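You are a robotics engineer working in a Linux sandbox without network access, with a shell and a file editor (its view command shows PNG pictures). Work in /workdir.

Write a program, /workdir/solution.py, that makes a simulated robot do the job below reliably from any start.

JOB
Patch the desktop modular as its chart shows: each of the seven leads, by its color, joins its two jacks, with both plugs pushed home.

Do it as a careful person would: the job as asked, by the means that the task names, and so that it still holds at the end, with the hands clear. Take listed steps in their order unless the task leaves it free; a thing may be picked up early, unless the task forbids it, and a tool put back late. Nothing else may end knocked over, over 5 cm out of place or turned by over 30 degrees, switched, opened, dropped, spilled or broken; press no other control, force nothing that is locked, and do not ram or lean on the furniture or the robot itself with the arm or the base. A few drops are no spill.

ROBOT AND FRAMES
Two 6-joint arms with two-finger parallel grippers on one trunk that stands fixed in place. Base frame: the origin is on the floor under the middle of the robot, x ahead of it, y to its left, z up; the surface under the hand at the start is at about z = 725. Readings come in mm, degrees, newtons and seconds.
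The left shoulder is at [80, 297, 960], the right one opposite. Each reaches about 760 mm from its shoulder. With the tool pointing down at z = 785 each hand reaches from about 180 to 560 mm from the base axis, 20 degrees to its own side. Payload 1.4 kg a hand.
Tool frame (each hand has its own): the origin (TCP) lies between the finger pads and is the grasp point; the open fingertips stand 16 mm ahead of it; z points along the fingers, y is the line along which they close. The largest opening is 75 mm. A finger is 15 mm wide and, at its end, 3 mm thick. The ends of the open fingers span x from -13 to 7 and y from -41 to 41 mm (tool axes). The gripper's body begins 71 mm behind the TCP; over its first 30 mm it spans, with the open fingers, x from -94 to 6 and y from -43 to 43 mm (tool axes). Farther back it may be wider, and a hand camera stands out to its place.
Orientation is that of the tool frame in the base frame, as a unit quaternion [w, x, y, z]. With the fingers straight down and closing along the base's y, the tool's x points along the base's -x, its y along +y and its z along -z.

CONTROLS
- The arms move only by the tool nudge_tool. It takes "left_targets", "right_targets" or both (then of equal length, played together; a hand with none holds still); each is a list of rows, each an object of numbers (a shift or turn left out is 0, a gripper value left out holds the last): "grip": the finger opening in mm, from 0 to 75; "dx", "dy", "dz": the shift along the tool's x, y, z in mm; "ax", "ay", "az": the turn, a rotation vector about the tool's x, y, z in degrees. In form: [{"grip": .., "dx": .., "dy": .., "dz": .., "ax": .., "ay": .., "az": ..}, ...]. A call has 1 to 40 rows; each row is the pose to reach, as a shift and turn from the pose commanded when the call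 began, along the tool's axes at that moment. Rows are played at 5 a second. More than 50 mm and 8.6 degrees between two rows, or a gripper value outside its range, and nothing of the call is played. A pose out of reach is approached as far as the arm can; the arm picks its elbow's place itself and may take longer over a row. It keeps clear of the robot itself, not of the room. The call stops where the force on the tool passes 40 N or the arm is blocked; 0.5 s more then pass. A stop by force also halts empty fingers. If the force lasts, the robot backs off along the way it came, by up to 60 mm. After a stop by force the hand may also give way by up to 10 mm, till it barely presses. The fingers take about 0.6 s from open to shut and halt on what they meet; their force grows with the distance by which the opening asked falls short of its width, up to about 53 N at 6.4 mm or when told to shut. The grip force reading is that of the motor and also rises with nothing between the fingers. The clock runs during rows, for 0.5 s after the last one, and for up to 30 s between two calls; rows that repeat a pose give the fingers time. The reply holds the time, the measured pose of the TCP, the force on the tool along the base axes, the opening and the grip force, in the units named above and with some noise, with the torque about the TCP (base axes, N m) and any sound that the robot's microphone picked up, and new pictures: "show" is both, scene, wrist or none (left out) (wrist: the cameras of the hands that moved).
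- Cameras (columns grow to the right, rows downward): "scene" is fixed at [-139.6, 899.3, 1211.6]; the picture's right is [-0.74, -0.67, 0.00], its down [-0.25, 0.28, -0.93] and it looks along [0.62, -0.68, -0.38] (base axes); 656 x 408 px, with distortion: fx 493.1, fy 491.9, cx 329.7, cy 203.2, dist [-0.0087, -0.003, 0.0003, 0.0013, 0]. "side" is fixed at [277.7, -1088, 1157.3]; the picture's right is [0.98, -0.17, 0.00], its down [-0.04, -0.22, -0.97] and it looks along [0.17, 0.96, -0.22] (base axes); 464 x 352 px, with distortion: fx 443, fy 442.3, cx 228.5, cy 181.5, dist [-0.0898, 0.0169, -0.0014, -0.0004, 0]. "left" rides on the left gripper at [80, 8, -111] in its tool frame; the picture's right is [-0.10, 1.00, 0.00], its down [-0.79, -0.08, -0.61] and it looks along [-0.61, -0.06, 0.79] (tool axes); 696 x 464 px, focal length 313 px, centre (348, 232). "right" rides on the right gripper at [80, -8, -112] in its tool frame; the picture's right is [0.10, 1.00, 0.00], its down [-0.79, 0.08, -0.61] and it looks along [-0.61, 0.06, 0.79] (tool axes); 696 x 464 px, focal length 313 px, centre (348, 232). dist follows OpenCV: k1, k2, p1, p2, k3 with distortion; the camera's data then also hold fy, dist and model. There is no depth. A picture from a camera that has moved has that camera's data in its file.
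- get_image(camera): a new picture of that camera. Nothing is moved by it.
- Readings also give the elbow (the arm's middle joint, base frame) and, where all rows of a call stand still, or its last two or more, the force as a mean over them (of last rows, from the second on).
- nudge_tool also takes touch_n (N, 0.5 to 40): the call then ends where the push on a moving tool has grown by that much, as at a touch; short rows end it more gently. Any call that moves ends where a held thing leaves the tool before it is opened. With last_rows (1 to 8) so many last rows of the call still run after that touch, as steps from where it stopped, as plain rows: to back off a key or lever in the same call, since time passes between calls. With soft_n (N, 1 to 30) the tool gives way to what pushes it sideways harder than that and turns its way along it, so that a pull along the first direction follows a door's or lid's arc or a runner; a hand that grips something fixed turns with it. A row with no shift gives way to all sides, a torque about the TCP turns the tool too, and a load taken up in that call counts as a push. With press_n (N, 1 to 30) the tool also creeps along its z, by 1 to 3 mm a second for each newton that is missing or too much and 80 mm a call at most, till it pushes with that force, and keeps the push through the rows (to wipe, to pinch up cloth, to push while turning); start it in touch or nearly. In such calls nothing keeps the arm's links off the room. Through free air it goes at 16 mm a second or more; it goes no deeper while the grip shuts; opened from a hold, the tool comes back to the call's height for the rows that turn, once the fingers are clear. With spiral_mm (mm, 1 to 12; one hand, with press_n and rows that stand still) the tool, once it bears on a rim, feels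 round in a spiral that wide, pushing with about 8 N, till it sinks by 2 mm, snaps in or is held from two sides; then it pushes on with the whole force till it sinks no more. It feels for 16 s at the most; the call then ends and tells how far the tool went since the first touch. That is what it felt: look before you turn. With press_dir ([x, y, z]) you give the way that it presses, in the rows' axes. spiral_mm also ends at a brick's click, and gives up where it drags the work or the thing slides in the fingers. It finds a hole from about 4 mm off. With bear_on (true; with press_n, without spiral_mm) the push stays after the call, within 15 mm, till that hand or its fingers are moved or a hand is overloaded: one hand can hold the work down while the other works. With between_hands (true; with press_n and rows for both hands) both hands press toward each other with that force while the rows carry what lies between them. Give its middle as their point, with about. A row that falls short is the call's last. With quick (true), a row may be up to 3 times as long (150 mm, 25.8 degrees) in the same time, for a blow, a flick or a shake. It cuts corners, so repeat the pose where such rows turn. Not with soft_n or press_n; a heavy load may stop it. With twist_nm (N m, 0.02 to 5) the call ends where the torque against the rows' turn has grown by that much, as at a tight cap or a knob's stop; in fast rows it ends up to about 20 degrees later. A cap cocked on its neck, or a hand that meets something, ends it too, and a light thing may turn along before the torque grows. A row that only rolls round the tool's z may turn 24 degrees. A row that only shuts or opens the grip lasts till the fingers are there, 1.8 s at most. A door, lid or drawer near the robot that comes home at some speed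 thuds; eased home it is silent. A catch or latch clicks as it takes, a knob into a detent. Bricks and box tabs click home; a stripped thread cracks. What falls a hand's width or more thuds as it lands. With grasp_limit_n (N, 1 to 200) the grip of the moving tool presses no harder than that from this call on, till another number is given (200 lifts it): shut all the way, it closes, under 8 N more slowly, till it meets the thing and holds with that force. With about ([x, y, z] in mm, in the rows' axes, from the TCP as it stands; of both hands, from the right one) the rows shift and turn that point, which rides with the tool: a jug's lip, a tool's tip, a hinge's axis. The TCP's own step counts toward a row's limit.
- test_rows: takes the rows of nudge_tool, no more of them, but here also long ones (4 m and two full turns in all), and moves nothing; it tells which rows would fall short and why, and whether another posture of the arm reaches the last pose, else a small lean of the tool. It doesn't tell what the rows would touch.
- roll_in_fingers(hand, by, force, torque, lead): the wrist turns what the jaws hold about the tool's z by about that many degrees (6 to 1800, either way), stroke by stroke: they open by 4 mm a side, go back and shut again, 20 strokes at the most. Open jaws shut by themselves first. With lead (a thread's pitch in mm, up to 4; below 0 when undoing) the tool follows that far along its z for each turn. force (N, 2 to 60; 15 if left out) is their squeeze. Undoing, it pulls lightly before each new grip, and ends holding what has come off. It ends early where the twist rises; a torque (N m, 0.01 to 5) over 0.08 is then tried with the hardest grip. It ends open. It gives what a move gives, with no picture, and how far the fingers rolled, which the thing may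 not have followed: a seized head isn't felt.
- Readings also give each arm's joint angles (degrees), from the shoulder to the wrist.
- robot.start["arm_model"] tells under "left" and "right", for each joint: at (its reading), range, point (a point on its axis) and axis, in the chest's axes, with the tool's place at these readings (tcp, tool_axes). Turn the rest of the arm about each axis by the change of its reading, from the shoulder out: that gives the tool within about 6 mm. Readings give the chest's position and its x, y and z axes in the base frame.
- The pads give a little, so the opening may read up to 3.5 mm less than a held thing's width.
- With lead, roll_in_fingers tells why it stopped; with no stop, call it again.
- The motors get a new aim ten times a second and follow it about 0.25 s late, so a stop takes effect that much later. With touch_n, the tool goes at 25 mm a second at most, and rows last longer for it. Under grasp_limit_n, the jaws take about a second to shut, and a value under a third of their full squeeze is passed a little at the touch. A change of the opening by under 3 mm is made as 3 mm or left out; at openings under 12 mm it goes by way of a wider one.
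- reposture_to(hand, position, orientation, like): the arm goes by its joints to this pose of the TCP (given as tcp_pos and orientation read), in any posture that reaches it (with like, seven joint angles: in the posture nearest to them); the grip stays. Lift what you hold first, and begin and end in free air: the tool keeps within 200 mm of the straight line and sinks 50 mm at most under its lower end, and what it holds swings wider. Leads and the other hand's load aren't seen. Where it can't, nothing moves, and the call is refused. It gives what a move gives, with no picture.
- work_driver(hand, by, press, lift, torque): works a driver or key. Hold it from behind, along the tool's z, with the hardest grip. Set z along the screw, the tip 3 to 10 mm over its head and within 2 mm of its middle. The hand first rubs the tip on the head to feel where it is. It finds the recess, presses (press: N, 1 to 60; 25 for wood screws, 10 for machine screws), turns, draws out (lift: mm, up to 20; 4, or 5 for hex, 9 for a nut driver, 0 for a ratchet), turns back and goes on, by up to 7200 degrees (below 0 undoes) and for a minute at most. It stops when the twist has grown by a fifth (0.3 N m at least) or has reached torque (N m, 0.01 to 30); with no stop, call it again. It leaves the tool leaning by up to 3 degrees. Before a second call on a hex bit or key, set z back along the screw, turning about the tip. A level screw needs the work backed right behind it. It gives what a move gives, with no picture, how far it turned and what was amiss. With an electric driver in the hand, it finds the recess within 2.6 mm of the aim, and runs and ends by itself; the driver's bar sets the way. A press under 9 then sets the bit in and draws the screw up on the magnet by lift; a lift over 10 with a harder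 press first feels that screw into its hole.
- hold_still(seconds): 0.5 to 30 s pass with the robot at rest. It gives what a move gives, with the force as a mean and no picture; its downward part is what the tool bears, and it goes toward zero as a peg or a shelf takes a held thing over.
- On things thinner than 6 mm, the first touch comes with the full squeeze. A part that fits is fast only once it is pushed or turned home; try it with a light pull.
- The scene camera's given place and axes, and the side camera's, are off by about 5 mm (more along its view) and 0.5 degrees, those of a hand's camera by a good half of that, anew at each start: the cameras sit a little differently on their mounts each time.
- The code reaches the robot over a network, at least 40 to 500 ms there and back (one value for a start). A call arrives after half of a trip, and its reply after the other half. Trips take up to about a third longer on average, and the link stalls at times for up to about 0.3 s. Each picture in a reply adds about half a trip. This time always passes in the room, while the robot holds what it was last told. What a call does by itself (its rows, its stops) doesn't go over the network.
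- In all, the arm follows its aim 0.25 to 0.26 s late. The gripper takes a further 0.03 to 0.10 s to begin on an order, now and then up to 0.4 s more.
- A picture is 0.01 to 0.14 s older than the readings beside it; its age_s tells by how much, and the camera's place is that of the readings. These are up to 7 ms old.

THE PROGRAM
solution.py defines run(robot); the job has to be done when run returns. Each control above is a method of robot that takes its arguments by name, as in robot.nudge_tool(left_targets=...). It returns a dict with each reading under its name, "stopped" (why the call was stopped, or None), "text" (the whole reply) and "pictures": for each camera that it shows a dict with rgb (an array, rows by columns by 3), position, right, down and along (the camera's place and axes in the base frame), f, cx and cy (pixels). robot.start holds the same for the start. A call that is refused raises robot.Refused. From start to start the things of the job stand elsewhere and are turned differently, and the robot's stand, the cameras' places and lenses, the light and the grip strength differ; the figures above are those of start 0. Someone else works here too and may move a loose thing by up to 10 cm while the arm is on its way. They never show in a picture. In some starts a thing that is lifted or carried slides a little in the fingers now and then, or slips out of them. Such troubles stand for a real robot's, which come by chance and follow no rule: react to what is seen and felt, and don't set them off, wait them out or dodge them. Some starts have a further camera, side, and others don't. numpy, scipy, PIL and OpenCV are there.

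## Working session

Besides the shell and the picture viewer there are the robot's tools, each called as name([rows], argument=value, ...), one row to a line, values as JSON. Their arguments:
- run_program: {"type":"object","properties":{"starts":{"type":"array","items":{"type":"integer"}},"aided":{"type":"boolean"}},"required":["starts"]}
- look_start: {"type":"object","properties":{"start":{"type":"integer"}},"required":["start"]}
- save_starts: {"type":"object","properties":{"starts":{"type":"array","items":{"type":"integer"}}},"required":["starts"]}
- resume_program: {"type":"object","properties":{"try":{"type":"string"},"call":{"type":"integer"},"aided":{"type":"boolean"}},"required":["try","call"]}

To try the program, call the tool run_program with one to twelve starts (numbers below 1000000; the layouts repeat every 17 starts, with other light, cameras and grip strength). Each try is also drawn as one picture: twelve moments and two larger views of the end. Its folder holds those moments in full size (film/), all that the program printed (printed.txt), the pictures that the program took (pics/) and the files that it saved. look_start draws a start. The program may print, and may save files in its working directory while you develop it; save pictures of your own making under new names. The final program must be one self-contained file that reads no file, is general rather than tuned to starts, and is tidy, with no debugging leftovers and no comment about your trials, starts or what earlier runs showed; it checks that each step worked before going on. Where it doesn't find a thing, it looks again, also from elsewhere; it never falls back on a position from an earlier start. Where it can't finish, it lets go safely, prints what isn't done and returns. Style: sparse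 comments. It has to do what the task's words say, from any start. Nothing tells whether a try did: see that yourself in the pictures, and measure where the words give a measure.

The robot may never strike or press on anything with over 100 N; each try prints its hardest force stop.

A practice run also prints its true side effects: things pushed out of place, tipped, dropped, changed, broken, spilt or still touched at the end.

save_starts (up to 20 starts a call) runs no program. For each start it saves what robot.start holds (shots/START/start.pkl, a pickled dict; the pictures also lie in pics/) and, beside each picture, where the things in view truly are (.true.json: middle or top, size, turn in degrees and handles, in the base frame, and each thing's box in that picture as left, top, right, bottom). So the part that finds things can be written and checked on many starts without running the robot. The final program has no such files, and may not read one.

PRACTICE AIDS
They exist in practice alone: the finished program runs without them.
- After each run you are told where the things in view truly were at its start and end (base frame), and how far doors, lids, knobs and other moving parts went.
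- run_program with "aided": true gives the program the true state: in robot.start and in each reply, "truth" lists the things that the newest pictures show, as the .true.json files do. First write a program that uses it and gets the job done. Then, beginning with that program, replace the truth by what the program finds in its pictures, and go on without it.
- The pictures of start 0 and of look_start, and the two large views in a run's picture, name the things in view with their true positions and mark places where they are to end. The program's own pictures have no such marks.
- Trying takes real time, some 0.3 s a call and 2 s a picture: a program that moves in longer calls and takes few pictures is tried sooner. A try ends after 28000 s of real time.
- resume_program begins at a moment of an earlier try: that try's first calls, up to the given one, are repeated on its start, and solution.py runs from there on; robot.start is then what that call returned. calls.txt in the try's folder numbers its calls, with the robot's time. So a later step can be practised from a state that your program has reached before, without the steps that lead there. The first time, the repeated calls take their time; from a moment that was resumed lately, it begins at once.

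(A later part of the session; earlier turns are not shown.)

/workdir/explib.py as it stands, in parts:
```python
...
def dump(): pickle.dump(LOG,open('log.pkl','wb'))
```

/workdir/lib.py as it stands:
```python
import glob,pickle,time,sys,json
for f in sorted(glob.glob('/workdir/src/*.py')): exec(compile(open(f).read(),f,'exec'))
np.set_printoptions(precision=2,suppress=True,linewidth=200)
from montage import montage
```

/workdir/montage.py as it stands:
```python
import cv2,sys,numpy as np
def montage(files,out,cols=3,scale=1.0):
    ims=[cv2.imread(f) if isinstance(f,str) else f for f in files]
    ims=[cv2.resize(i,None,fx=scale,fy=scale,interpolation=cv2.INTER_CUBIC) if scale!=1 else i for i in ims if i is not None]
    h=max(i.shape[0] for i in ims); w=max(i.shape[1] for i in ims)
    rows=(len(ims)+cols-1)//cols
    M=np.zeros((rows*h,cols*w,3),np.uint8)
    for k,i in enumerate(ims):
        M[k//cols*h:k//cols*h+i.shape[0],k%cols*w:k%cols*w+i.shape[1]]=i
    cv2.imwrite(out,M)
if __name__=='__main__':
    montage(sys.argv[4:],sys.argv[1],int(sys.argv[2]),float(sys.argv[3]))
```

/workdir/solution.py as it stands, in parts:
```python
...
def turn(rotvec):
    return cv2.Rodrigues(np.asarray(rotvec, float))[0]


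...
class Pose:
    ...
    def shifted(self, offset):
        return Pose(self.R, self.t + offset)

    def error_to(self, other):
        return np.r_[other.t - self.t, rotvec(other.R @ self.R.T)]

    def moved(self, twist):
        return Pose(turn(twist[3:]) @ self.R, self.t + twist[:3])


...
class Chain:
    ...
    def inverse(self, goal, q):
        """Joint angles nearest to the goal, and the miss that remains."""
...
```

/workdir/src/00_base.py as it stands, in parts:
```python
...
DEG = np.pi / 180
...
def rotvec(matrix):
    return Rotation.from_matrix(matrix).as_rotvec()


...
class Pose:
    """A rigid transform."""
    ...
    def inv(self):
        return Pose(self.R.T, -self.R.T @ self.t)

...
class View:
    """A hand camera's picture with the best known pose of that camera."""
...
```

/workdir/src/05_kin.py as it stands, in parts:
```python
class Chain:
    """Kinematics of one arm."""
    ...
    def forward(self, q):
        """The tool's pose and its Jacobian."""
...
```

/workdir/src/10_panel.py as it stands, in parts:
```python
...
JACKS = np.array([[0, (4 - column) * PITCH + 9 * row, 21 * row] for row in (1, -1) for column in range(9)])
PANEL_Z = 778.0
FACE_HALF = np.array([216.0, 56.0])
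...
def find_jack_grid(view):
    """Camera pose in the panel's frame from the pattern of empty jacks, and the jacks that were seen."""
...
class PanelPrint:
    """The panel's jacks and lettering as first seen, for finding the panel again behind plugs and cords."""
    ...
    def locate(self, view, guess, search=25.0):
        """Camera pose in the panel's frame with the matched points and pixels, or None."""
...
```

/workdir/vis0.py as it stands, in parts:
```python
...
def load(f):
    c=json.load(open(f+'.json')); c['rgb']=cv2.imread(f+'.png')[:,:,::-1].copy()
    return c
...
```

View /workdir/v/a.png

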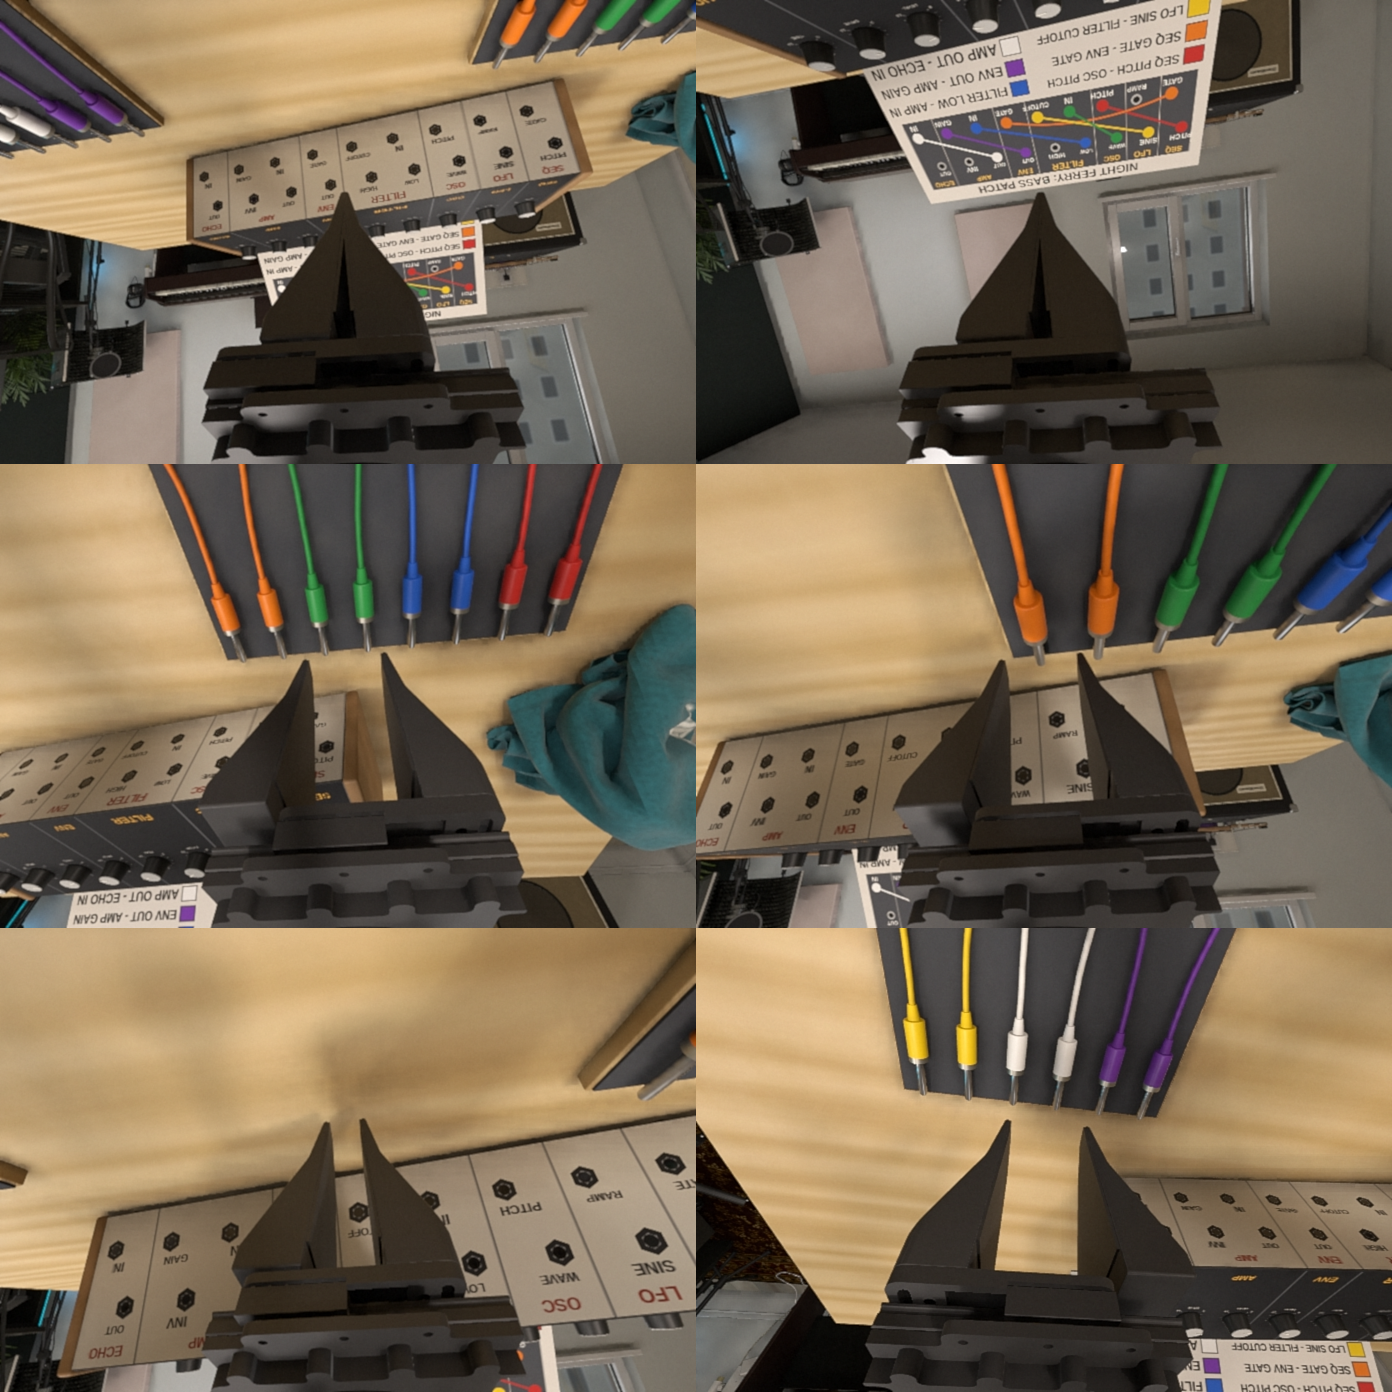

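```bash
cd /workdir && cat > t5.py <<'E'
from lib import *
for s in (0,7):
    st=pickle.load(open(f'shots/{s}/start.pkl','rb'))
    C=Chain(st['arm_model']['left'],Pose(np.array(st['chest axes']).T,st['chest position']))
    L=pickle.load(open(f'runs/004_start{s}/log.pkl','rb'))
    for half in (0,1):
        n=len(L)//2
        D=[];T=[]
        for tag,c,q,t,F,M in L[half*n:(half+1)*n]:
            J=C.forward(q)[1]; D.append((c-q)/DEG); T.append(J.T@np.r_[np.array(F),np.array(M)*1000]/1000)
        D=np.array(D);T=np.array(T)
        out=[]
        for j in range(6):
            p=np.polyfit(D[:,j],T[:,j],1); out.append((p[0]/DEG,p[1],np.std(T[:,j]-np.polyval(p,D[:,j]))/p[0]))
        print(s,half);print(np.array(out).T)
    if s==0:
        for r,d,t in list(zip(L[n:],D,T))[:40]: print(r[0],d,t)
E
python3 t5.py; python3 - <<'E'
import pickle
st=pickle.load(open('/workdir/shots/0/start.pkl','rb'))
print(st['arm_model']); print(st['text'][:1500])
E
```

```text
0 0
[[-27.22 -33.21 -39.69  -2.38   2.54  -4.13]
 [ -0.01   0.03  -0.08   0.01  -0.01   0.  ]
 [ -0.45  -0.59  -0.61  -7.98   2.01  -0.37]]
0 1
[[-30.7  -29.65 -52.63  -5.23   1.05  -4.53]
 [  0.06  -0.18  -0.15  -0.17   0.01  -0.02]
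 [ -0.37  -0.75  -0.44  -4.44   5.13  -0.8 ]]
rep [ 0.19 -1.76  1.15 -2.01 -2.51 -2.33] [ 0.18  0.03 -1.14 -0.82 -0.05  0.01]
hold [ 0.25 -1.59  0.97 -1.16 -0.75 -0.63] [-0.22 -0.1  -1.52 -1.06  0.17 -0.1 ]
hold [ 0.25 -1.57  0.93 -1.15 -0.75 -0.64] [-0.13 -0.06 -1.32 -0.95  0.13 -0.05]
hold [ 0.23 -1.56  0.92 -1.14 -0.76 -0.65] [-0.06  0.27 -0.91 -0.74  0.12 -0.04]
ramp [ 0.34 -1.26  0.49 -0.64 -0.49 -0.29] [-0.2  -0.32 -1.37 -0.88  0.12 -0.08]
ramp [ 0.46 -0.94  0.71 -0.26 -0.21 -0.1 ] [-0.33 -0.34 -1.12 -0.67  0.18 -0.09]
ramp [ 0.4  -0.64  0.92  0.06 -0.04  0.05] [-0.27 -0.56 -1.44 -0.9   0.11 -0.11]
ramp [ 0.55 -0.37  0.75  0.27  0.35  0.44] [ 0.05 -0.62 -1.25 -0.73 -0.04 -0.11]
ramp [ 0.23 -0.15  0.94  0.57  0.46  0.37] [-0.14 -0.33 -0.64 -0.39  0.05 -0.12]
ramp [0.37 0.24 0.72 0.96 0.66 0.51] [-0.28 -0.45 -0.72 -0.45  0.11 -0.15]
ramp [0.37 0.45 0.67 0.99 0.76 0.71] [-0.28 -0.37 -0.7  -0.41  0.09 -0.12]
ramp [0.44 0.73 0.8  0.92 0.83 0.85] [ 0.06 -0.42 -0.19 -0.03 -0.04 -0.06]
ramp [0.28 0.49 0.45 0.5  0.52 0.28] [-0.29 -0.73 -0.49 -0.1   0.06 -0.06]
ramp [0.15 0.17 0.18 0.18 0.23 0.09] [-0.01 -0.14  0.24  0.23 -0.05  0.03]
ramp [ 0.08 -0.12 -0.04 -0.22 -0.04 -0.16] [ 0.05 -0.04  0.06  0.07 -0.06  0.08]
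ramp [-0.03 -0.42 -0.29 -0.57 -0.36 -0.56] [ 0.42  0.4   0.84  0.48 -0.16  0.12]
ramp [-0.2  -0.73 -0.55 -0.81 -0.59 -0.71] [ 0.48  0.86  0.74  0.22 -0.17  0.1 ]
ramp [-0.18 -0.97 -0.85 -1.05 -0.83 -0.66] [-0.06  0.87  0.83  0.29  0.07  0.06]
ramp [-0.23 -1.2  -1.14 -1.04 -0.87 -0.87] [ 0.08  0.9   0.86  0.34 -0.01  0.09]
ramp [-0.35 -1.56 -0.63 -1.23 -0.99 -0.85] [ 0.25  0.84  0.57  0.15 -0.02  0.07]
ramp [-0.37 -1.7  -0.86 -1.31 -0.89 -0.72] [ 0.45  0.95  0.53  0.07 -0.11  0.1 ]
ramp [-0.45 -1.7  -0.63 -1.39 -0.85 -0.61] [ 0.29  0.79  0.46  0.09 -0.04  0.06]
ramp [-0.55 -1.44 -0.97 -0.75 -1.05 -0.76] [ 0.61  0.63  0.34  0.08 -0.18  0.1 ]
ramp [-0.52 -1.54 -1.02 -1.04 -0.93 -0.71] [-0.03  0.57  0.21 -0.02  0.1   0.04]
ramp [-0.44 -1.31 -1.24 -0.9  -1.05 -0.89] [ 0.4   0.73  0.47  0.13 -0.09  0.12]
ramp [-0.21 -1.38 -1.37 -0.76 -0.84 -0.72] [0.18 1.03 0.85 0.31 0.05 0.08]
ramp [-0.19 -1.65 -0.74 -1.05 -0.58 -0.45] [0.16 1.03 0.96 0.38 0.01 0.08]
ramp [-0.33 -1.77 -1.06 -0.8  -0.91 -0.52] [ 0.59  0.9   0.81  0.32 -0.15  0.1 ]
ramp [-0.15 -1.34 -0.76 -0.33 -0.59  0.03] [0.27 0.9  0.62 0.18 0.02 0.03]
ramp [-0.04 -1.04 -0.49 -0.   -0.3   0.32] [-0.15  0.54  0.22 -0.02  0.12 -0.01]
ramp [ 0.08 -0.72 -0.22  0.32 -0.03  0.51] [ 0.13  0.16 -0.34 -0.29 -0.03 -0.06]
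ramp [ 0.05 -0.45  0.1   0.55  0.17  0.82] [ 0.19  0.19 -0.16 -0.2  -0.08 -0.03]
ramp [ 0.17 -0.2   0.45  0.76  0.56  0.74] [ 0.21 -0.18 -0.75 -0.54 -0.09 -0.1 ]
ramp [0.13 0.08 0.72 1.05 0.73 0.57] [-0.07 -0.82 -1.51 -0.87 -0.01 -0.18]
ramp [0.2  0.4  0.5  1.06 0.67 0.44] [-0.25 -0.94 -1.28 -0.65  0.04 -0.14]
ramp [0.38 0.74 0.61 0.94 0.76 0.7 ] [-0.27 -0.59 -0.74 -0.4   0.09 -0.11]
dith1_2.0 [ 0.08  0.3   0.18 -0.14 -0.04 -0.08] [-0.36 -0.12  0.16  0.17  0.17 -0.04]
dith1_2.0 [-0.08  0.05 -0.19  0.24 -0.24 -0.  ] [-0.05 -0.26 -0.53 -0.29  0.02  0.  ]
dith1_2.0 [-0.17 -0.27 -0.53  0.42 -0.29 -0.11] [0.02 0.44 0.51 0.21 0.06 0.01]
dith1_2.0 [ 0.06 -0.4   0.18 -0.03 -0.13  0.22] [ 0.42  0.14  0.25  0.1  -0.18  0.04]
7 0
[[-33.08 -36.73 -40.    -2.69   2.23  -3.91]
 [  0.01  -0.01  -0.09  -0.03  -0.02   0.01]
 [ -0.37  -0.52  -0.58  -6.56   2.44  -0.43]]
7 1
[[-29.98 -25.72 -47.86  -2.28  -1.94  -2.89]
 [ -0.03  -0.01  -0.17  -0.08   0.04  -0.01]
 [ -0.43  -0.95  -0.53 -10.2   -3.11  -1.36]]
{'left': {'at': [9.56, 4.52, 0.0, 96.34, 78.96, 90.37, 9.17], 'range': [[-148.0, 173.0], [-88.0, 118.0], [0.0, 0.0], [2.0, 175.0], [-88.0, 88.0], [2.0, 178.0], [-118.0, 118.0]], 'point': [[60.0, 300.0, -40.9], [79.7, 296.7, 0.0], [79.7, 296.7, 0.0], [100.2, 293.2, 263.2], [348.7, 251.3, 275.9], [387.8, 244.8, 202.1], [349.0, 251.5, 166.6]], 'axis': [[0.0, 0.0, -1.0], [0.1661, 0.9861, 0.0], [0.0, 0.0, 0.0], [0.1661, 0.9861, 0.0], [0.1661, 0.9861, 0.0], [0.9861, -0.1661, 0.0031], [-0.0041, -0.0058, 1.0]], 'slides': [False, False, False, False, False, False, False], 'tcp': [305.6, 252.6, 35.5], 'tool_axes': [[-1.0, 0.0069, -0.0041], [0.0069, 1.0, 0.0059], [0.0041, 0.0058, -1.0]]}, 'right': {'at': [47.73, 23.83, 0.0, 71.76, 84.29, 89.93, 46.45], 'range': [[-148.0, 173.0], [-88.0, 118.0], [0.0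, 0.0], [2.0, 175.0], [-88.0, 88.0], [2.0, 178.0], [-118.0, 118.0]], 'point': [[60.0, -300.0, -40.9], [73.4, -285.2, 0.0], [73.4, -285.2, 0.0], [145.2, -206.3, 241.5], [313.1, -21.5, 277.4], [339.8, 7.8, 203.4], [313.3, -21.3, 168.1]], 'axis': [[0.0, 0.0, 1.0], [-0.74, 0.6726, 0.0], [0.0, 0.0, 0.0], [-0.74, 0.6726, 0.0], [-0.74, 0.6726, 0.0], [-0.6726, -0.74, -0.0021], [0.0005, 0.0023, -1.0]], 'slides': [False, False, False, False, False, False, False], 'tcp': [269.3, -22.0, 37.0], 'tool_axes': [[-0.9998, -0.0223, -0.0006], [-0.0223, 0.9998, 0.0023], [0.0005, 0.0023, -1.0]]}}
clock: 0.0
left_tcp_pos: [305.8, 252.5, 995.5]
left_orientation: [0.002, 0.004, 1.0, 0.003]
left_contact_force: [0.4, 1.1, 0.1]
left_moment: [0.0, -0.03, -0.03]
left_gripper_width: 75.0
left_gripper_force: 0.1
left_joint angles: [9.6, 4.5, 0.0, 96.3, 79.0, 90.4, 9.2]
left_elbow: [100.1, 293.0, 1223.0]
right_tcp_pos: [269.3, -22.1, 996.9]
right_orientation: [0.0, -0.011, 1.0, 0.001]
right_contact_force: [-0.4, -0.5, -0.6]
right_moment: [-0.01, -0.02, -0.03]
right_gripper_width: 75.0
right_gripper_force: 0.2
right_joint angles: [47.7, 23.8, 0.0, 71.8, 84.3, 89.9, 46.5]
right_elbow: [145.0, -206.1, 1202.0]
chest position: [-0.2, -0.0, 960.0]
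chest axes: [[1.0, -0.0004, 0.0], [0.0004, 1.0, 0.0], [0.0, 0.0, 1.0]]
```

```bash
cd /workdir && python3 - <<'E'
import pickle
L=pickle.load(open('runs/003_start0/log.pkl','rb'))
for i in (2,5):
    o=L[i]['o']
    print({k:v for k,v in o.items() if k not in('pictures','truth','text')})
    print({k:v for k,v in o['pictures']['left'].items() if k!='rgb'})
print(o['text'])
from lib import *
def qR(q): return Rotation.from_quat([q[1],q[2],q[3],q[0]]).as_matrix()
for i in range(1,12):
    o=L[i]['o']; M=Pose(qR(o['left_orientation']),o['left_tcp_pos']).inv()@View(o['pictures']['left']).read
    print(M.t, rotvec(M.R)/DEG)
E
```

```text
{'stopped': None, 'clock': 7.5, 'left_tcp_pos': [360.0, 177.6, 905.8], 'left_orientation': [0.346, -0.006, 0.938, 0.001], 'left_contact_force': [-0.4, -1.3, 2.6], 'left_mean force': [-0.3, -1.32, 1.7], 'left_moment': [0.02, 0.04, 0.05], 'left_gripper_width': 0.0, 'left_gripper_force': 37.8, 'left_joint angles': [28.7, -8.3, 0.0, 135.7, 15.9, 108.5, 23.2], 'left_elbow': [43.9, 309.0, 1221.1], 'right_tcp_pos': [299.5, -350.5, 982.0], 'right_orientation': [0.084, 0.006, 0.996, -0.005], 'right_contact_force': [1.8, 0.1, 1.0], 'right_mean force': [1.59, 0.26, 1.56], 'right_moment': [-0.03, 0.04, -0.05], 'right_gripper_width': 75.0, 'right_gripper_force': 0.1, 'right_joint angles': [-11.0, -5.4, 0.0, 108.4, 67.4, 88.7, -10.2], 'right_elbow': [54.9, -299.1, 1223.0], "left joints allow a turn about the tool's z of": [150.0, -100.0], 'chest position': [-0.2, -0.0, 960.0], 'chest axes': [[1.0, 0.0, 0.0], [0.0, 1.0, 0.0], [0.0, 0.0, 1.0]]}
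{'position': array([227.4, 183.9, 939.2]), 'right': array([0.0633, 0.9961, 0.0611]), 'down': array([ 0.2011, -0.0727,  0.9768]), 'along': array([ 0.9775, -0.0495, -0.2049]), 'f': 313.0, 'cx': 348.0, 'cy': 232.0, 'age_s': 0.11}
{'stopped': None, 'clock': 17.1, 'left_tcp_pos': [401.3, 26.3, 901.8], 'left_orientation': [0.294, -0.16, 0.941, 0.041], 'left_contact_force': [-3.4, 4.5, -1.4], 'left_mean force': [-2.61, 3.92, -1.13], 'left_moment': [-0.05, 0.0, -0.07], 'left_gripper_width': 33.9, 'left_gripper_force': 0.1, 'left_joint angles': [45.5, 27.1, 0.0, 90.6, 45.0, 120.3, 60.0], 'left_elbow': [158.0, 200.0, 1195.1], 'right_tcp_pos': [299.1, -350.4, 981.6], 'right_orientation': [0.084, 0.006, 0.996, -0.004], 'right_contact_force': [1.8, 0.9, 1.6], 'right_mean force': [1.69, 0.17, 1.38], 'right_moment': [0.01, 0.08, -0.04], 'right_gripper_width': 75.0, 'right_gripper_force': 0.0, 'right_joint angles': [-11.0, -5.4, 0.0, 108.5, 67.4, 88.7, -10.3], 'right_elbow': [54.9, -299.1, 1223.0], "left joints allow a turn about the tool's z of": [190.0, -50.0], 'chest position': [-0.2, -0.0, 960.0], 'chest axes': [[1.0, 0.0, 0.0], [0.0, 1.0, 0.0], [0.0, 0.0, 1.0]]}
{'position': array([277.3,  -8. , 949.1]), 'right': array([-0.2484,  0.9679,  0.0371]), 'down': array([0.3044, 0.0416, 0.9516]), 'along': array([ 0.9196,  0.2477, -0.3051]), 'f': 313.0, 'cx': 348.0, 'cy': 232.0, 'age_s': 0.119}
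clock: 17.1
left_tcp_pos: [401.3, 26.3, 901.8]
left_orientation: [0.294, -0.16, 0.941, 0.041]
left_contact_force: [-3.4, 4.5, -1.4]
left_mean force: [-2.61, 3.92, -1.13]
left_moment: [-0.05, 0.0, -0.07]
left_gripper_width: 33.9
left_gripper_force: 0.1
left_joint angles: [45.5, 27.1, 0.0, 90.6, 45.0, 120.3, 60.0]
left_elbow: [158.0, 200.0, 1195.1]
right_tcp_pos: [299.1, -350.4, 981.6]
right_orientation: [0.084, 0.006, 0.996, -0.004]
right_contact_force: [1.8, 0.9, 1.6]
right_mean force: [1.69, 0.17, 1.38]
right_moment: [0.01, 0.08, -0.04]
right_gripper_width: 75.0
right_gripper_force: 0.0
right_joint angles: [-11.0, -5.4, 0.0, 108.5, 67.4, 88.7, -10.3]
right_elbow: [54.9, -299.1, 1223.0]
left joints allow a turn about the tool's z of: [190.0, -50.0]
chest position: [-0.2, -0.0, 960.0]
chest axes: [[1.0, 0.0, 0.0], [0.0, 1.0, 0.0], [0.0, 0.0, 1.0]]
[  78.9     7.7  -111.86] [-28.46 -31.39  91.67]
[  79.07    7.81 -111.46] [-28.44 -31.44  91.79]
[  79.05    7.67 -111.07] [-28.5  -31.45  91.64]
[  78.97    8.06 -111.53] [-28.5  -31.42  91.79]
[  78.89    7.13 -111.87] [-28.4  -31.39  91.7 ]
[  78.97    7.94 -111.69] [-28.34 -31.46  91.71]
[  79.06    7.85 -111.87] [-28.46 -31.38  91.68]
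[  78.63    7.82 -111.82] [-28.39 -31.34  91.75]
[  78.98    7.85 -112.53] [-28.45 -31.46  91.75]
[  78.67    7.5  -111.76] [-28.5  -31.37  91.69]
[  78.63    7.61 -111.66] [-28.5  -31.45  91.71]
```

```bash
cd /workdir && cat > src/20_arm.py <<'E'
def tool_axes(yaw, tilt, roll=0.0):
    """Fingers down, leaning by tilt toward the heading yaw."""
    return turn(Z * yaw) @ turn(X * roll) @ turn(-Y * tilt) @ np.diag([-1.0, 1, -1])


class Arm:
    """One arm. Its poses are true ones: the readings corrected by the offsets found from the panel."""

    PLAY = np.array([0.35, 1.4, 1.1, 1.0, 0.8, 0.7]) * DEG

    def __init__(self, robot, side):
        start = robot.start
        self.robot, self.side = robot, side
        self.chain = Chain(start["arm_model"][side], Pose(np.array(start["chest axes"]).T, start["chest position"]))
        self.offset = np.zeros(6)
        self.note(start)
        self.mount = self.rated_mount = self.reading.inv() @ View(start["pictures"][side]).read
        self.aim = None

    def note(self, reply):
        w, x, y, z = reply[self.side + "_orientation"]
        self.reading = Pose(Rotation.from_quat([x, y, z, w]).as_matrix(), reply[self.side + "_tcp_pos"])
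        self.q = self.chain.inverse(self.reading, np.array(reply[self.side + "_joint angles"])[Chain.JOINTS] * DEG)[0]
        self.force = np.array(reply[self.side + "_contact_force"])
        self.width = reply[self.side + "_gripper_width"]
        self.stopped = reply.get("stopped")

    @property
    def pose(self):
        return self.chain.forward(self.q + self.offset)[0]

    def joints_for(self, goal, near=None):
        q, miss = self.chain.inverse(goal, (self.q if near is None else near) + self.offset)
        return q - self.offset, miss

    def look(self):
        reply = self.robot.get_image(camera=self.side)
        view = View(reply["pictures"][self.side])
        view.arm = self
        view.q = self.q = self.chain.inverse(view.read @ self.rated_mount.inv(), self.q)[0]
        view.pose = self.pose @ self.mount
        return view

    def anchor(self):
        """Make the commanded pose known again, without going anywhere."""
        goal, self.aim = self.chain.forward(self.q)[0], self.q
        x, y, z, w = Rotation.from_matrix(goal.R).as_quat()
        self.note(self.robot.reposture_to(hand=self.side, position=goal.t.tolist(), orientation=[w, x, y, z]))

    def play(self, aims, grip=None, **options):
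        """Command these joint angles row by row."""
        if self.aim is None:
            self.anchor()
        rows, last = [], self.aim
        for aim in aims:
            step = self.chain.forward(last)[0].error_to(self.chain.forward(aim)[0])
            count = int(max(np.linalg.norm(step[:3]) / 45, np.linalg.norm(step[3:]) / (8 * DEG))) + 1
            rows += list(np.linspace(last, aim, count + 1)[1:])
            last = aim
        for first in range(0, len(rows), 40):
            origin, targets = self.chain.forward(self.aim)[0].inv(), []
            for self.aim in rows[first:first + 40]:
                step = origin @ self.chain.forward(self.aim)[0]
                targets.append(dict(zip(("dx", "dy", "dz", "ax", "ay", "az"), np.r_[step.t, rotvec(step.R) / DEG].tolist())))
            if grip is not None:
                targets[0]["grip"] = float(grip)
            self.note(self.robot.nudge_tool(**{self.side + "_targets": targets}, **options))
            if self.stopped:
                self.aim = None
                return False
        return True

    def route(self, goals, step):
        """Joint angles along straight lines through the goals."""
        path, pose = [self.q], self.pose
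        for goal in goals:
            twist = pose.error_to(goal)
            count = int(max(np.linalg.norm(twist[:3]) / step, np.linalg.norm(twist[3:]) / (5 * DEG))) + 1
            for part in np.arange(1, count + 1) / count:
                path.append(self.joints_for(pose.moved(twist * part), path[-1])[0])
            pose = goal
        return np.array(path)

    def lead(self, path):
        """Aims that run ahead of a joint path by what friction holds back."""
        return path[1:] + self.PLAY * np.clip(np.diff(path, axis=0) / (0.1 * DEG), -1, 1)

    def move(self, *goals, step=25.0, rest=1, grip=None):
        aims = self.lead(self.route(goals, step))
        return self.play(list(aims) + [aims[-1]] * rest, grip)

    def set_grip(self, opening):
        if self.aim is None:
            self.anchor()
        return self.play([self.aim], opening)

    def settle(self, goal, point=np.zeros(3), tolerance=1.0, tries=6):
        """Creep until the point, given in the tool's frame, is where the goal puts it."""
        for _ in range(tries):
            miss = self.pose.error_to(goal)
            if np.linalg.norm(self.pose(point) - goal(point)) < tolerance and np.linalg.norm(miss[3:]) < 1.0 * DEG:
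                return True
            wanted = self.joints_for(goal)[0]
            error, lag = wanted - self.q, self.aim - self.q
            ahead = np.sign(error) * np.maximum(np.sign(error) * lag, 0.8 * self.PLAY)
            aim = np.where(np.abs(error) > 0.12 * DEG, wanted + ahead, self.q + 0.5 * lag)
            self.play([aim] * 2)
        return False


class Survey:
    """The panel's place and the arms' joint offsets, fitted to all views of the panel."""

    def __init__(self, arms):
        self.arms, self.sights = arms, []
        self.x = np.r_[520.0, 170.0, PANEL_Z, 0.0, np.zeros(12 * len(arms))]
        self.spread = np.r_[1e3, 1e3, 3.0, 1.0, np.tile(np.r_[
            np.array([1.2, 1.2, 1.2, 2.5, 2.5, 2.5]) * DEG, [2.5] * 3, [0.3 * DEG] * 3], len(arms))]
        self.prior = self.x.copy()

    @staticmethod
    def frame(x):
        return Pose(turn(Z * x[3]), x[:3])

    @property
    def panel(self):
        return self.frame(self.x)

    def own(self, x, arm):
        first = 4 + 12 * self.arms.index(arm)
        return x[first:first + 6], arm.rated_mount.moved(x[first + 6:first + 12])

    def misses(self, x):
        rows = []
        for arm, q, camera in self.sights:
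            offset, mount = self.own(x, arm)
            tool, jacobian = arm.chain.forward(q + offset)
            rows.append(np.linalg.solve(jacobian, tool.error_to(self.frame(x) @ camera @ mount.inv())) / (0.25 * DEG))
        return np.concatenate(rows + [(x - self.prior) / self.spread])

    def add(self, view, camera, refit=True):
        self.sights.append((view.arm, view.q, camera))
        if refit:
            self.x = least_squares(self.misses, self.x, x_scale=self.spread.clip(None, 10), max_nfev=12, ftol=1e-4).x
            for arm in self.arms:
                arm.offset, arm.mount = self.own(self.x, arm)
E
sed -i 's/^PANEL_Z = 778.0/PANEL_Z = 781.0/' src/10_panel.py
cat > src/30_job.py <<'E'
class Trouble(Exception):
    """A step that did not work."""


class Job:
    def __init__(self, robot):
        self.left, self.right = self.arms = [Arm(robot, "left"), Arm(robot, "right")]
        self.survey = Survey(self.arms)
        self.print = None

    def park(self, arm):
        side = 1 if arm is self.left else -1
        above = arm.pose.shifted(Z * max(0, 930 - arm.pose.t[2]))
        arm.move(above, Pose(tool_axes(0, 15 * DEG), [290, side * 440, 960]), step=40)

    def facing(self, back, across, height, yaw=0.0, tilt=40.0, roll=0.0):
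        """A tool pose before the panel."""
        panel = self.survey.panel
        return panel @ Pose(tool_axes(yaw * DEG, tilt * DEG, roll * DEG), [-back, across, height - panel.t[2]])

    def find_panel(self):
        arm = self.left
        for across in (170, 60, 280, 120, 230):
            arm.move(Pose(tool_axes(0, 40 * DEG), [330, across, 930]), step=35, rest=4, grip=0)
            view = arm.look()
            camera, seen = find_jack_grid(view)
            if seen.sum() >= 15:
                break
        else:
            raise Trouble("the synthesizer's panel was not found")
        self.survey.add(view, camera)
        for back, height in ((175, 895), (195, 905), (160, 880), (215, 920)):
            arm.move(self.facing(back, 0, height), rest=4)
            view = arm.look()
            camera, seen = find_jack_grid(view)
            if seen.all():
                break
        else:
            raise Trouble("not all jacks could be seen")
        self.print = PanelPrint(view, camera)
        self.survey.add(view, camera)

    def sight_panel(self, view, search=25.0):
        """The camera's pose in the panel's frame, or None."""
        found = self.print.locate(view, self.survey.panel.inv() @ view.pose, search)
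        return found and found[0]

    def calibrate(self, arm, stations):
        for station in stations:
            goal = self.facing(*station)
            if arm.joints_for(goal)[1] > 1:
                continue
            arm.move(goal, step=35, rest=4, grip=0)
            view = arm.look()
            if any(sight[0] is arm for sight in self.survey.sights):
                camera = self.sight_panel(view, 40.0)
            else:
                camera, seen = find_jack_grid(view)
                camera = camera if seen.sum() >= 15 else None
            if camera:
                self.survey.add(view, camera)

    def prepare(self):
        self.park(self.right)
        self.find_panel()
        self.calibrate(self.left, [(170, 170, 900, -25, 35), (100, 190, 860, 0, 25, 15), (90, 60, 850, 10, 45),
                                   (90, -120, 850, 0, 30, -15), (170, -150, 900, 20, 35)])
        self.park(self.left)
        self.calibrate(self.right, [(200, -200, 910, 20, 40), (190, -330, 900, 40, 35), (130, -230, 860, 0, 30, 15),
                                    (110, -170, 860, 20, 45), (160, -120, 890, 0, 25, -15), (220, -60, 920, 10, 40)])
        self.park(self.right)
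E
cat > mk.sh <<'E'
#!/bin/bash
# usage: mk.sh [experiment.py]
cd /workdir
python3 - "$@" <<'P'
import sys,glob
parts=[open(f).read().strip('\n') for f in sorted(glob.glob('src/*.py'))]
if len(sys.argv)>1: parts+=[open('dbg.py').read(),open(sys.argv[1]).read()]
s='\n\n\n'.join(parts)+'\n'
compile(s,'solution.py','exec')
open('solution.py','w').write(s)
P
E
chmod +x mk.sh
cat > dbg.py <<'E'
import pickle,time,traceback
np.set_printoptions(precision=2,suppress=True,linewidth=220)
_LOG=open('log.txt','a')
def log(*a):
    print(*a,file=_LOG,flush=True)
VIEWS=[]
_look=Arm.look
def look(self):
    v=_look(self); v.n=len(VIEWS)
    VIEWS.append(dict(rgb=v.rgb.astype(np.uint8),side=self.side,q=v.q,read=(v.read.R,v.read.t),pose=(v.pose.R,v.pose.t),tool=(self.pose.R,self.pose.t),width=self.width,f=v.f))
    pickle.dump(VIEWS[-1],open('view%03d.pkl'%v.n,'wb')); VIEWS[-1]=None
    return v
Arm.look=look
E
cat > e4.py <<'E'
def run(robot):
    t0=time.process_time()
    J=Job(robot); J.prepare()
    S=J.survey
    log('x',S.x[:3],S.x[3]/DEG,'L',S.x[4:10]/DEG,S.x[10:13],'R',S.x[16:22]/DEG,S.x[22:25],'cpu',time.process_time()-t0)
    r=S.misses(S.x)[:6*len(S.sights)].reshape(-1,6)*.25
    log([a.side[0] for a,_,_ in S.sights]); log(r)
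    A=J.left
    # settle test and push test
    for k,(y,z) in enumerate([(0,790),(100,800),(-100,770)]):
        G=J.facing(60,y,z,0,32)
        A.move(J.facing(90,y,850,0,32),G,rest=2,grip=0)
        for i in range(6):
            e=A.pose.error_to(G); log('settle',i,e[:3],e[3:]/DEG,'dq',(A.joints_for(G)[0]-A.q)/DEG,'lag',(A.aim-A.q)/DEG)
            if A.settle(G,tries=1): break
        v=A.look(); c=J.sight_panel(v)
        if c: e=v.pose.error_to(S.panel@c); log('  pnp-kin',e[:3],e[3:]/DEG)
        for d in range(4):
            G=G.shifted(S.panel.R[:,0]*4)
            A.move(G,step=4,rest=0); e=A.pose.error_to(G); log('  fwd',e[:3],e[3:]/DEG)
        A.move(J.facing(90,y,850,0,32))
    G=J.facing(25,15,790,0,32)
    A.move(J.facing(90,15,850,0,32),J.facing(50,15,790,0,32),G,rest=2)
    q0=A.joints_for(G)[0]; Jm=A.chain.forward(q0+A.offset)[1]
    for d in range(0,100,4):
        H=G.shifted(S.panel.R[:,0]*d)
        ok=A.play([A.joints_for(H)[0]]*2)
        if not ok: log('stopped',A.stopped); break
        P=S.panel.inv()@A.pose
        v=A.look(); c=J.sight_panel(v)
        e=v.pose.error_to(S.panel@c) if c else np.zeros(6)
        log('push',d,P.t,'F',A.force,'lag',(A.aim-A.q)/DEG,'tau',A.chain.forward(A.q)[1][:3].T@A.force/1000,'pnp',e[:3],e[3:]/DEG)
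        if A.force[0]<-32: break
    A.move(J.facing(90,15,850,0,32))
E
./mk.sh e4.py
```

```text
(no output)
```

run_program(starts=[0,3,16])

```text
start 0: the program ran to its end; ended at 142 s after 115 calls; force stops 0; side effects: none; picture: runs/005_start0/film.png
truly, at the start (base frame, mm): red synth lead middle [333.0, 568.0, 740.0]; red synth plug middle [457.0, 582.0, 744.0], turned -92.0 degrees; red synth plug middle [456.0, 545.0, 744.0], turned -92.0 degrees; orange synth lead middle [326.0, 346.0, 740.0]; orange synth plug middle [450.0, 360.0, 744.0], turned -92.0 degrees; orange synth plug middle [449.0, 324.0, 744.0], turned -92.0 degrees; yellow synth lead middle [338.0, -194.0, 740.0]; yellow synth plug middle [462.0, -176.0, 744.0], turned -90.0 degrees; yellow synth plug middle [462.0, -213.0, 744.0], turned -90.0 degrees; green synth lead middle [328.0, 420.0, 740.0]; green synth plug middle [452.0, 434.0, 744.0], turned -92.0 degrees; green synth plug middle [451.0, 397.0, 744.0], turned -92.0 degrees; blue synth lead middle [330.0, 493.0, 740.0]; blue synth plug middle [455.0, 508.0, 744.0], turned -92.0 degrees; blue synth plug middle [453.0, 471.0, 744.0], turned -92.0 degrees; purple synth lead middle [338.0, -46.0, 740.0]
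truly, at the end (base frame, mm): red synth lead middle [333.0, 568.0, 740.0]; red synth plug middle [457.0, 582.0, 744.0], turned -92.0 degrees; red synth plug middle [456.0, 545.0, 744.0], turned -92.0 degrees; orange synth lead middle [326.0, 346.0, 740.0]; orange synth plug middle [450.0, 360.0, 744.0], turned -92.0 degrees; orange synth plug middle [449.0, 324.0, 744.0], turned -92.0 degrees; yellow synth lead middle [338.0, -194.0, 740.0]; yellow synth plug middle [462.0, -176.0, 744.0], turned -90.0 degrees; yellow synth plug middle [462.0, -213.0, 744.0], turned -90.0 degrees; green synth lead middle [328.0, 420.0, 740.0]; green synth plug middle [452.0, 434.0, 744.0], turned -92.0 degrees; green synth plug middle [451.0, 397.0, 744.0], turned -92.0 degrees; blue synth lead middle [330.0, 493.0, 740.0]; blue synth plug middle [455.0, 508.0, 744.0], turned -92.0 degrees; blue synth plug middle [453.0, 471.0, 744.0], turned -92.0 degrees; purple synth lead middle [338.0, -46.0, 740.0]

start 3: the program ran to its end; ended at 157 s after 112 calls; force stops 1, the hardest at 40 N; side effects: none; picture: runs/005_start3/film.png
truly, at the start (base frame, mm): red synth lead middle [270.0, 649.0, 740.0]; red synth plug middle [393.0, 673.0, 744.0], turned -87.0 degrees; red synth plug middle [395.0, 636.0, 744.0], turned -87.0 degrees; orange synth lead middle [281.0, 427.0, 740.0]; orange synth plug middle [404.0, 452.0, 744.0], turned -87.0 degrees; orange synth plug middle [406.0, 415.0, 744.0], turned -87.0 degrees; yellow synth lead middle [281.0, -85.0, 740.0]; yellow synth plug middle [405.0, -62.0, 744.0], turned -88.0 degrees; yellow synth plug middle [406.0, -99.0, 744.0], turned -88.0 degrees; green synth lead middle [277.0, 501.0, 740.0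]; green synth plug middle [400.0, 525.0, 744.0], turned -87.0 degrees; green synth plug middle [402.0, 489.0, 744.0], turned -87.0 degrees; blue synth lead middle [274.0, 575.0, 740.0]; blue synth plug middle [397.0, 600.0, 744.0], turned -87.0 degrees; blue synth plug middle [398.0, 563.0, 744.0], turned -87.0 degrees; purple synth lead middle [276.0, 63.0, 740.0]
truly, at the end (base frame, mm): red synth lead middle [270.0, 649.0, 740.0]; red synth plug middle [393.0, 673.0, 744.0], turned -87.0 degrees; red synth plug middle [395.0, 636.0, 744.0], turned -87.0 degrees; orange synth lead middle [281.0, 427.0, 740.0]; orange synth plug middle [404.0, 452.0, 744.0], turned -87.0 degrees; orange synth plug middle [406.0, 415.0, 744.0], turned -87.0 degrees; yellow synth lead middle [281.0, -85.0, 740.0]; yellow synth plug middle [405.0, -62.0, 744.0], turned -88.0 degrees; yellow synth plug middle [406.0, -99.0, 744.0], turned -88.0 degrees; green synth lead middle [277.0, 501.0, 740.0]; green synth plug middle [400.0, 525.0, 744.0], turned -87.0 degrees; green synth plug middle [402.0, 489.0, 744.0], turned -87.0 degrees; blue synth lead middle [274.0, 575.0, 740.0]; blue synth plug middle [397.0, 600.0, 744.0], turned -87.0 degrees; blue synth plug middle [398.0, 563.0, 744.0], turned -87.0 degrees; purple synth lead middle [276.0, 63.0, 740.0]

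start 16: the program ran to its end; ended at 133 s after 114 calls; force stops 0; side effects: none; picture: runs/005_start16/film.png
truly, at the start (base frame, mm): red synth lead middle [281.0, 467.0, 740.0]; red synth plug middle [405.0, 488.0, 744.0], turned -89.0 degrees; red synth plug middle [405.0, 450.0, 744.0], turned -89.0 degrees; orange synth lead middle [285.0, 245.0, 740.0]; orange synth plug middle [408.0, 265.0, 744.0], turned -89.0 degrees; orange synth plug middle [409.0, 229.0, 744.0], turned -89.0 degrees; yellow synth lead middle [268.0, -294.0, 740.0]; yellow synth plug middle [392.0, -273.0, 744.0], turned -89.0 degrees; yellow synth plug middle [392.0, -310.0, 744.0], turned -89.0 degrees; green synth lead middle [283.0, 319.0, 740.0]; green synth plug middle [407.0, 339.0, 744.0], turned -89.0 degrees; green synth plug middle [408.0, 303.0, 744.0], turned -89.0 degrees; blue synth lead middle [282.0, 393.0, 740.0]; blue synth plug middle [406.0, 414.0, 744.0], turned -89.0 degrees; blue synth plug middle [407.0, 376.0, 744.0], turned -89.0 degrees; purple synth lead middle [266.0, -146.0, 740.0]
truly, at the end (base frame, mm): red synth lead middle [281.0, 467.0, 740.0]; red synth plug middle [405.0, 488.0, 744.0], turned -89.0 degrees; red synth plug middle [405.0, 450.0, 744.0], turned -89.0 degrees; orange synth lead middle [285.0, 245.0, 740.0]; orange synth plug middle [408.0, 265.0, 744.0], turned -89.0 degrees; orange synth plug middle [409.0, 229.0, 744.0], turned -89.0 degrees; yellow synth lead middle [268.0, -294.0, 740.0]; yellow synth plug middle [392.0, -273.0, 744.0], turned -89.0 degrees; yellow synth plug middle [392.0, -310.0, 744.0], turned -89.0 degrees; green synth lead middle [283.0, 319.0, 740.0]; green synth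 plug middle [407.0, 339.0, 744.0], turned -89.0 degrees; green synth plug middle [408.0, 303.0, 744.0], turned -89.0 degrees; blue synth lead middle [282.0, 393.0, 740.0]; blue synth plug middle [406.0, 414.0, 744.0], turned -89.0 degrees; blue synth plug middle [407.0, 376.0, 744.0], turned -89.0 degrees; purple synth lead middle [266.0, -146.0, 740.0]
```

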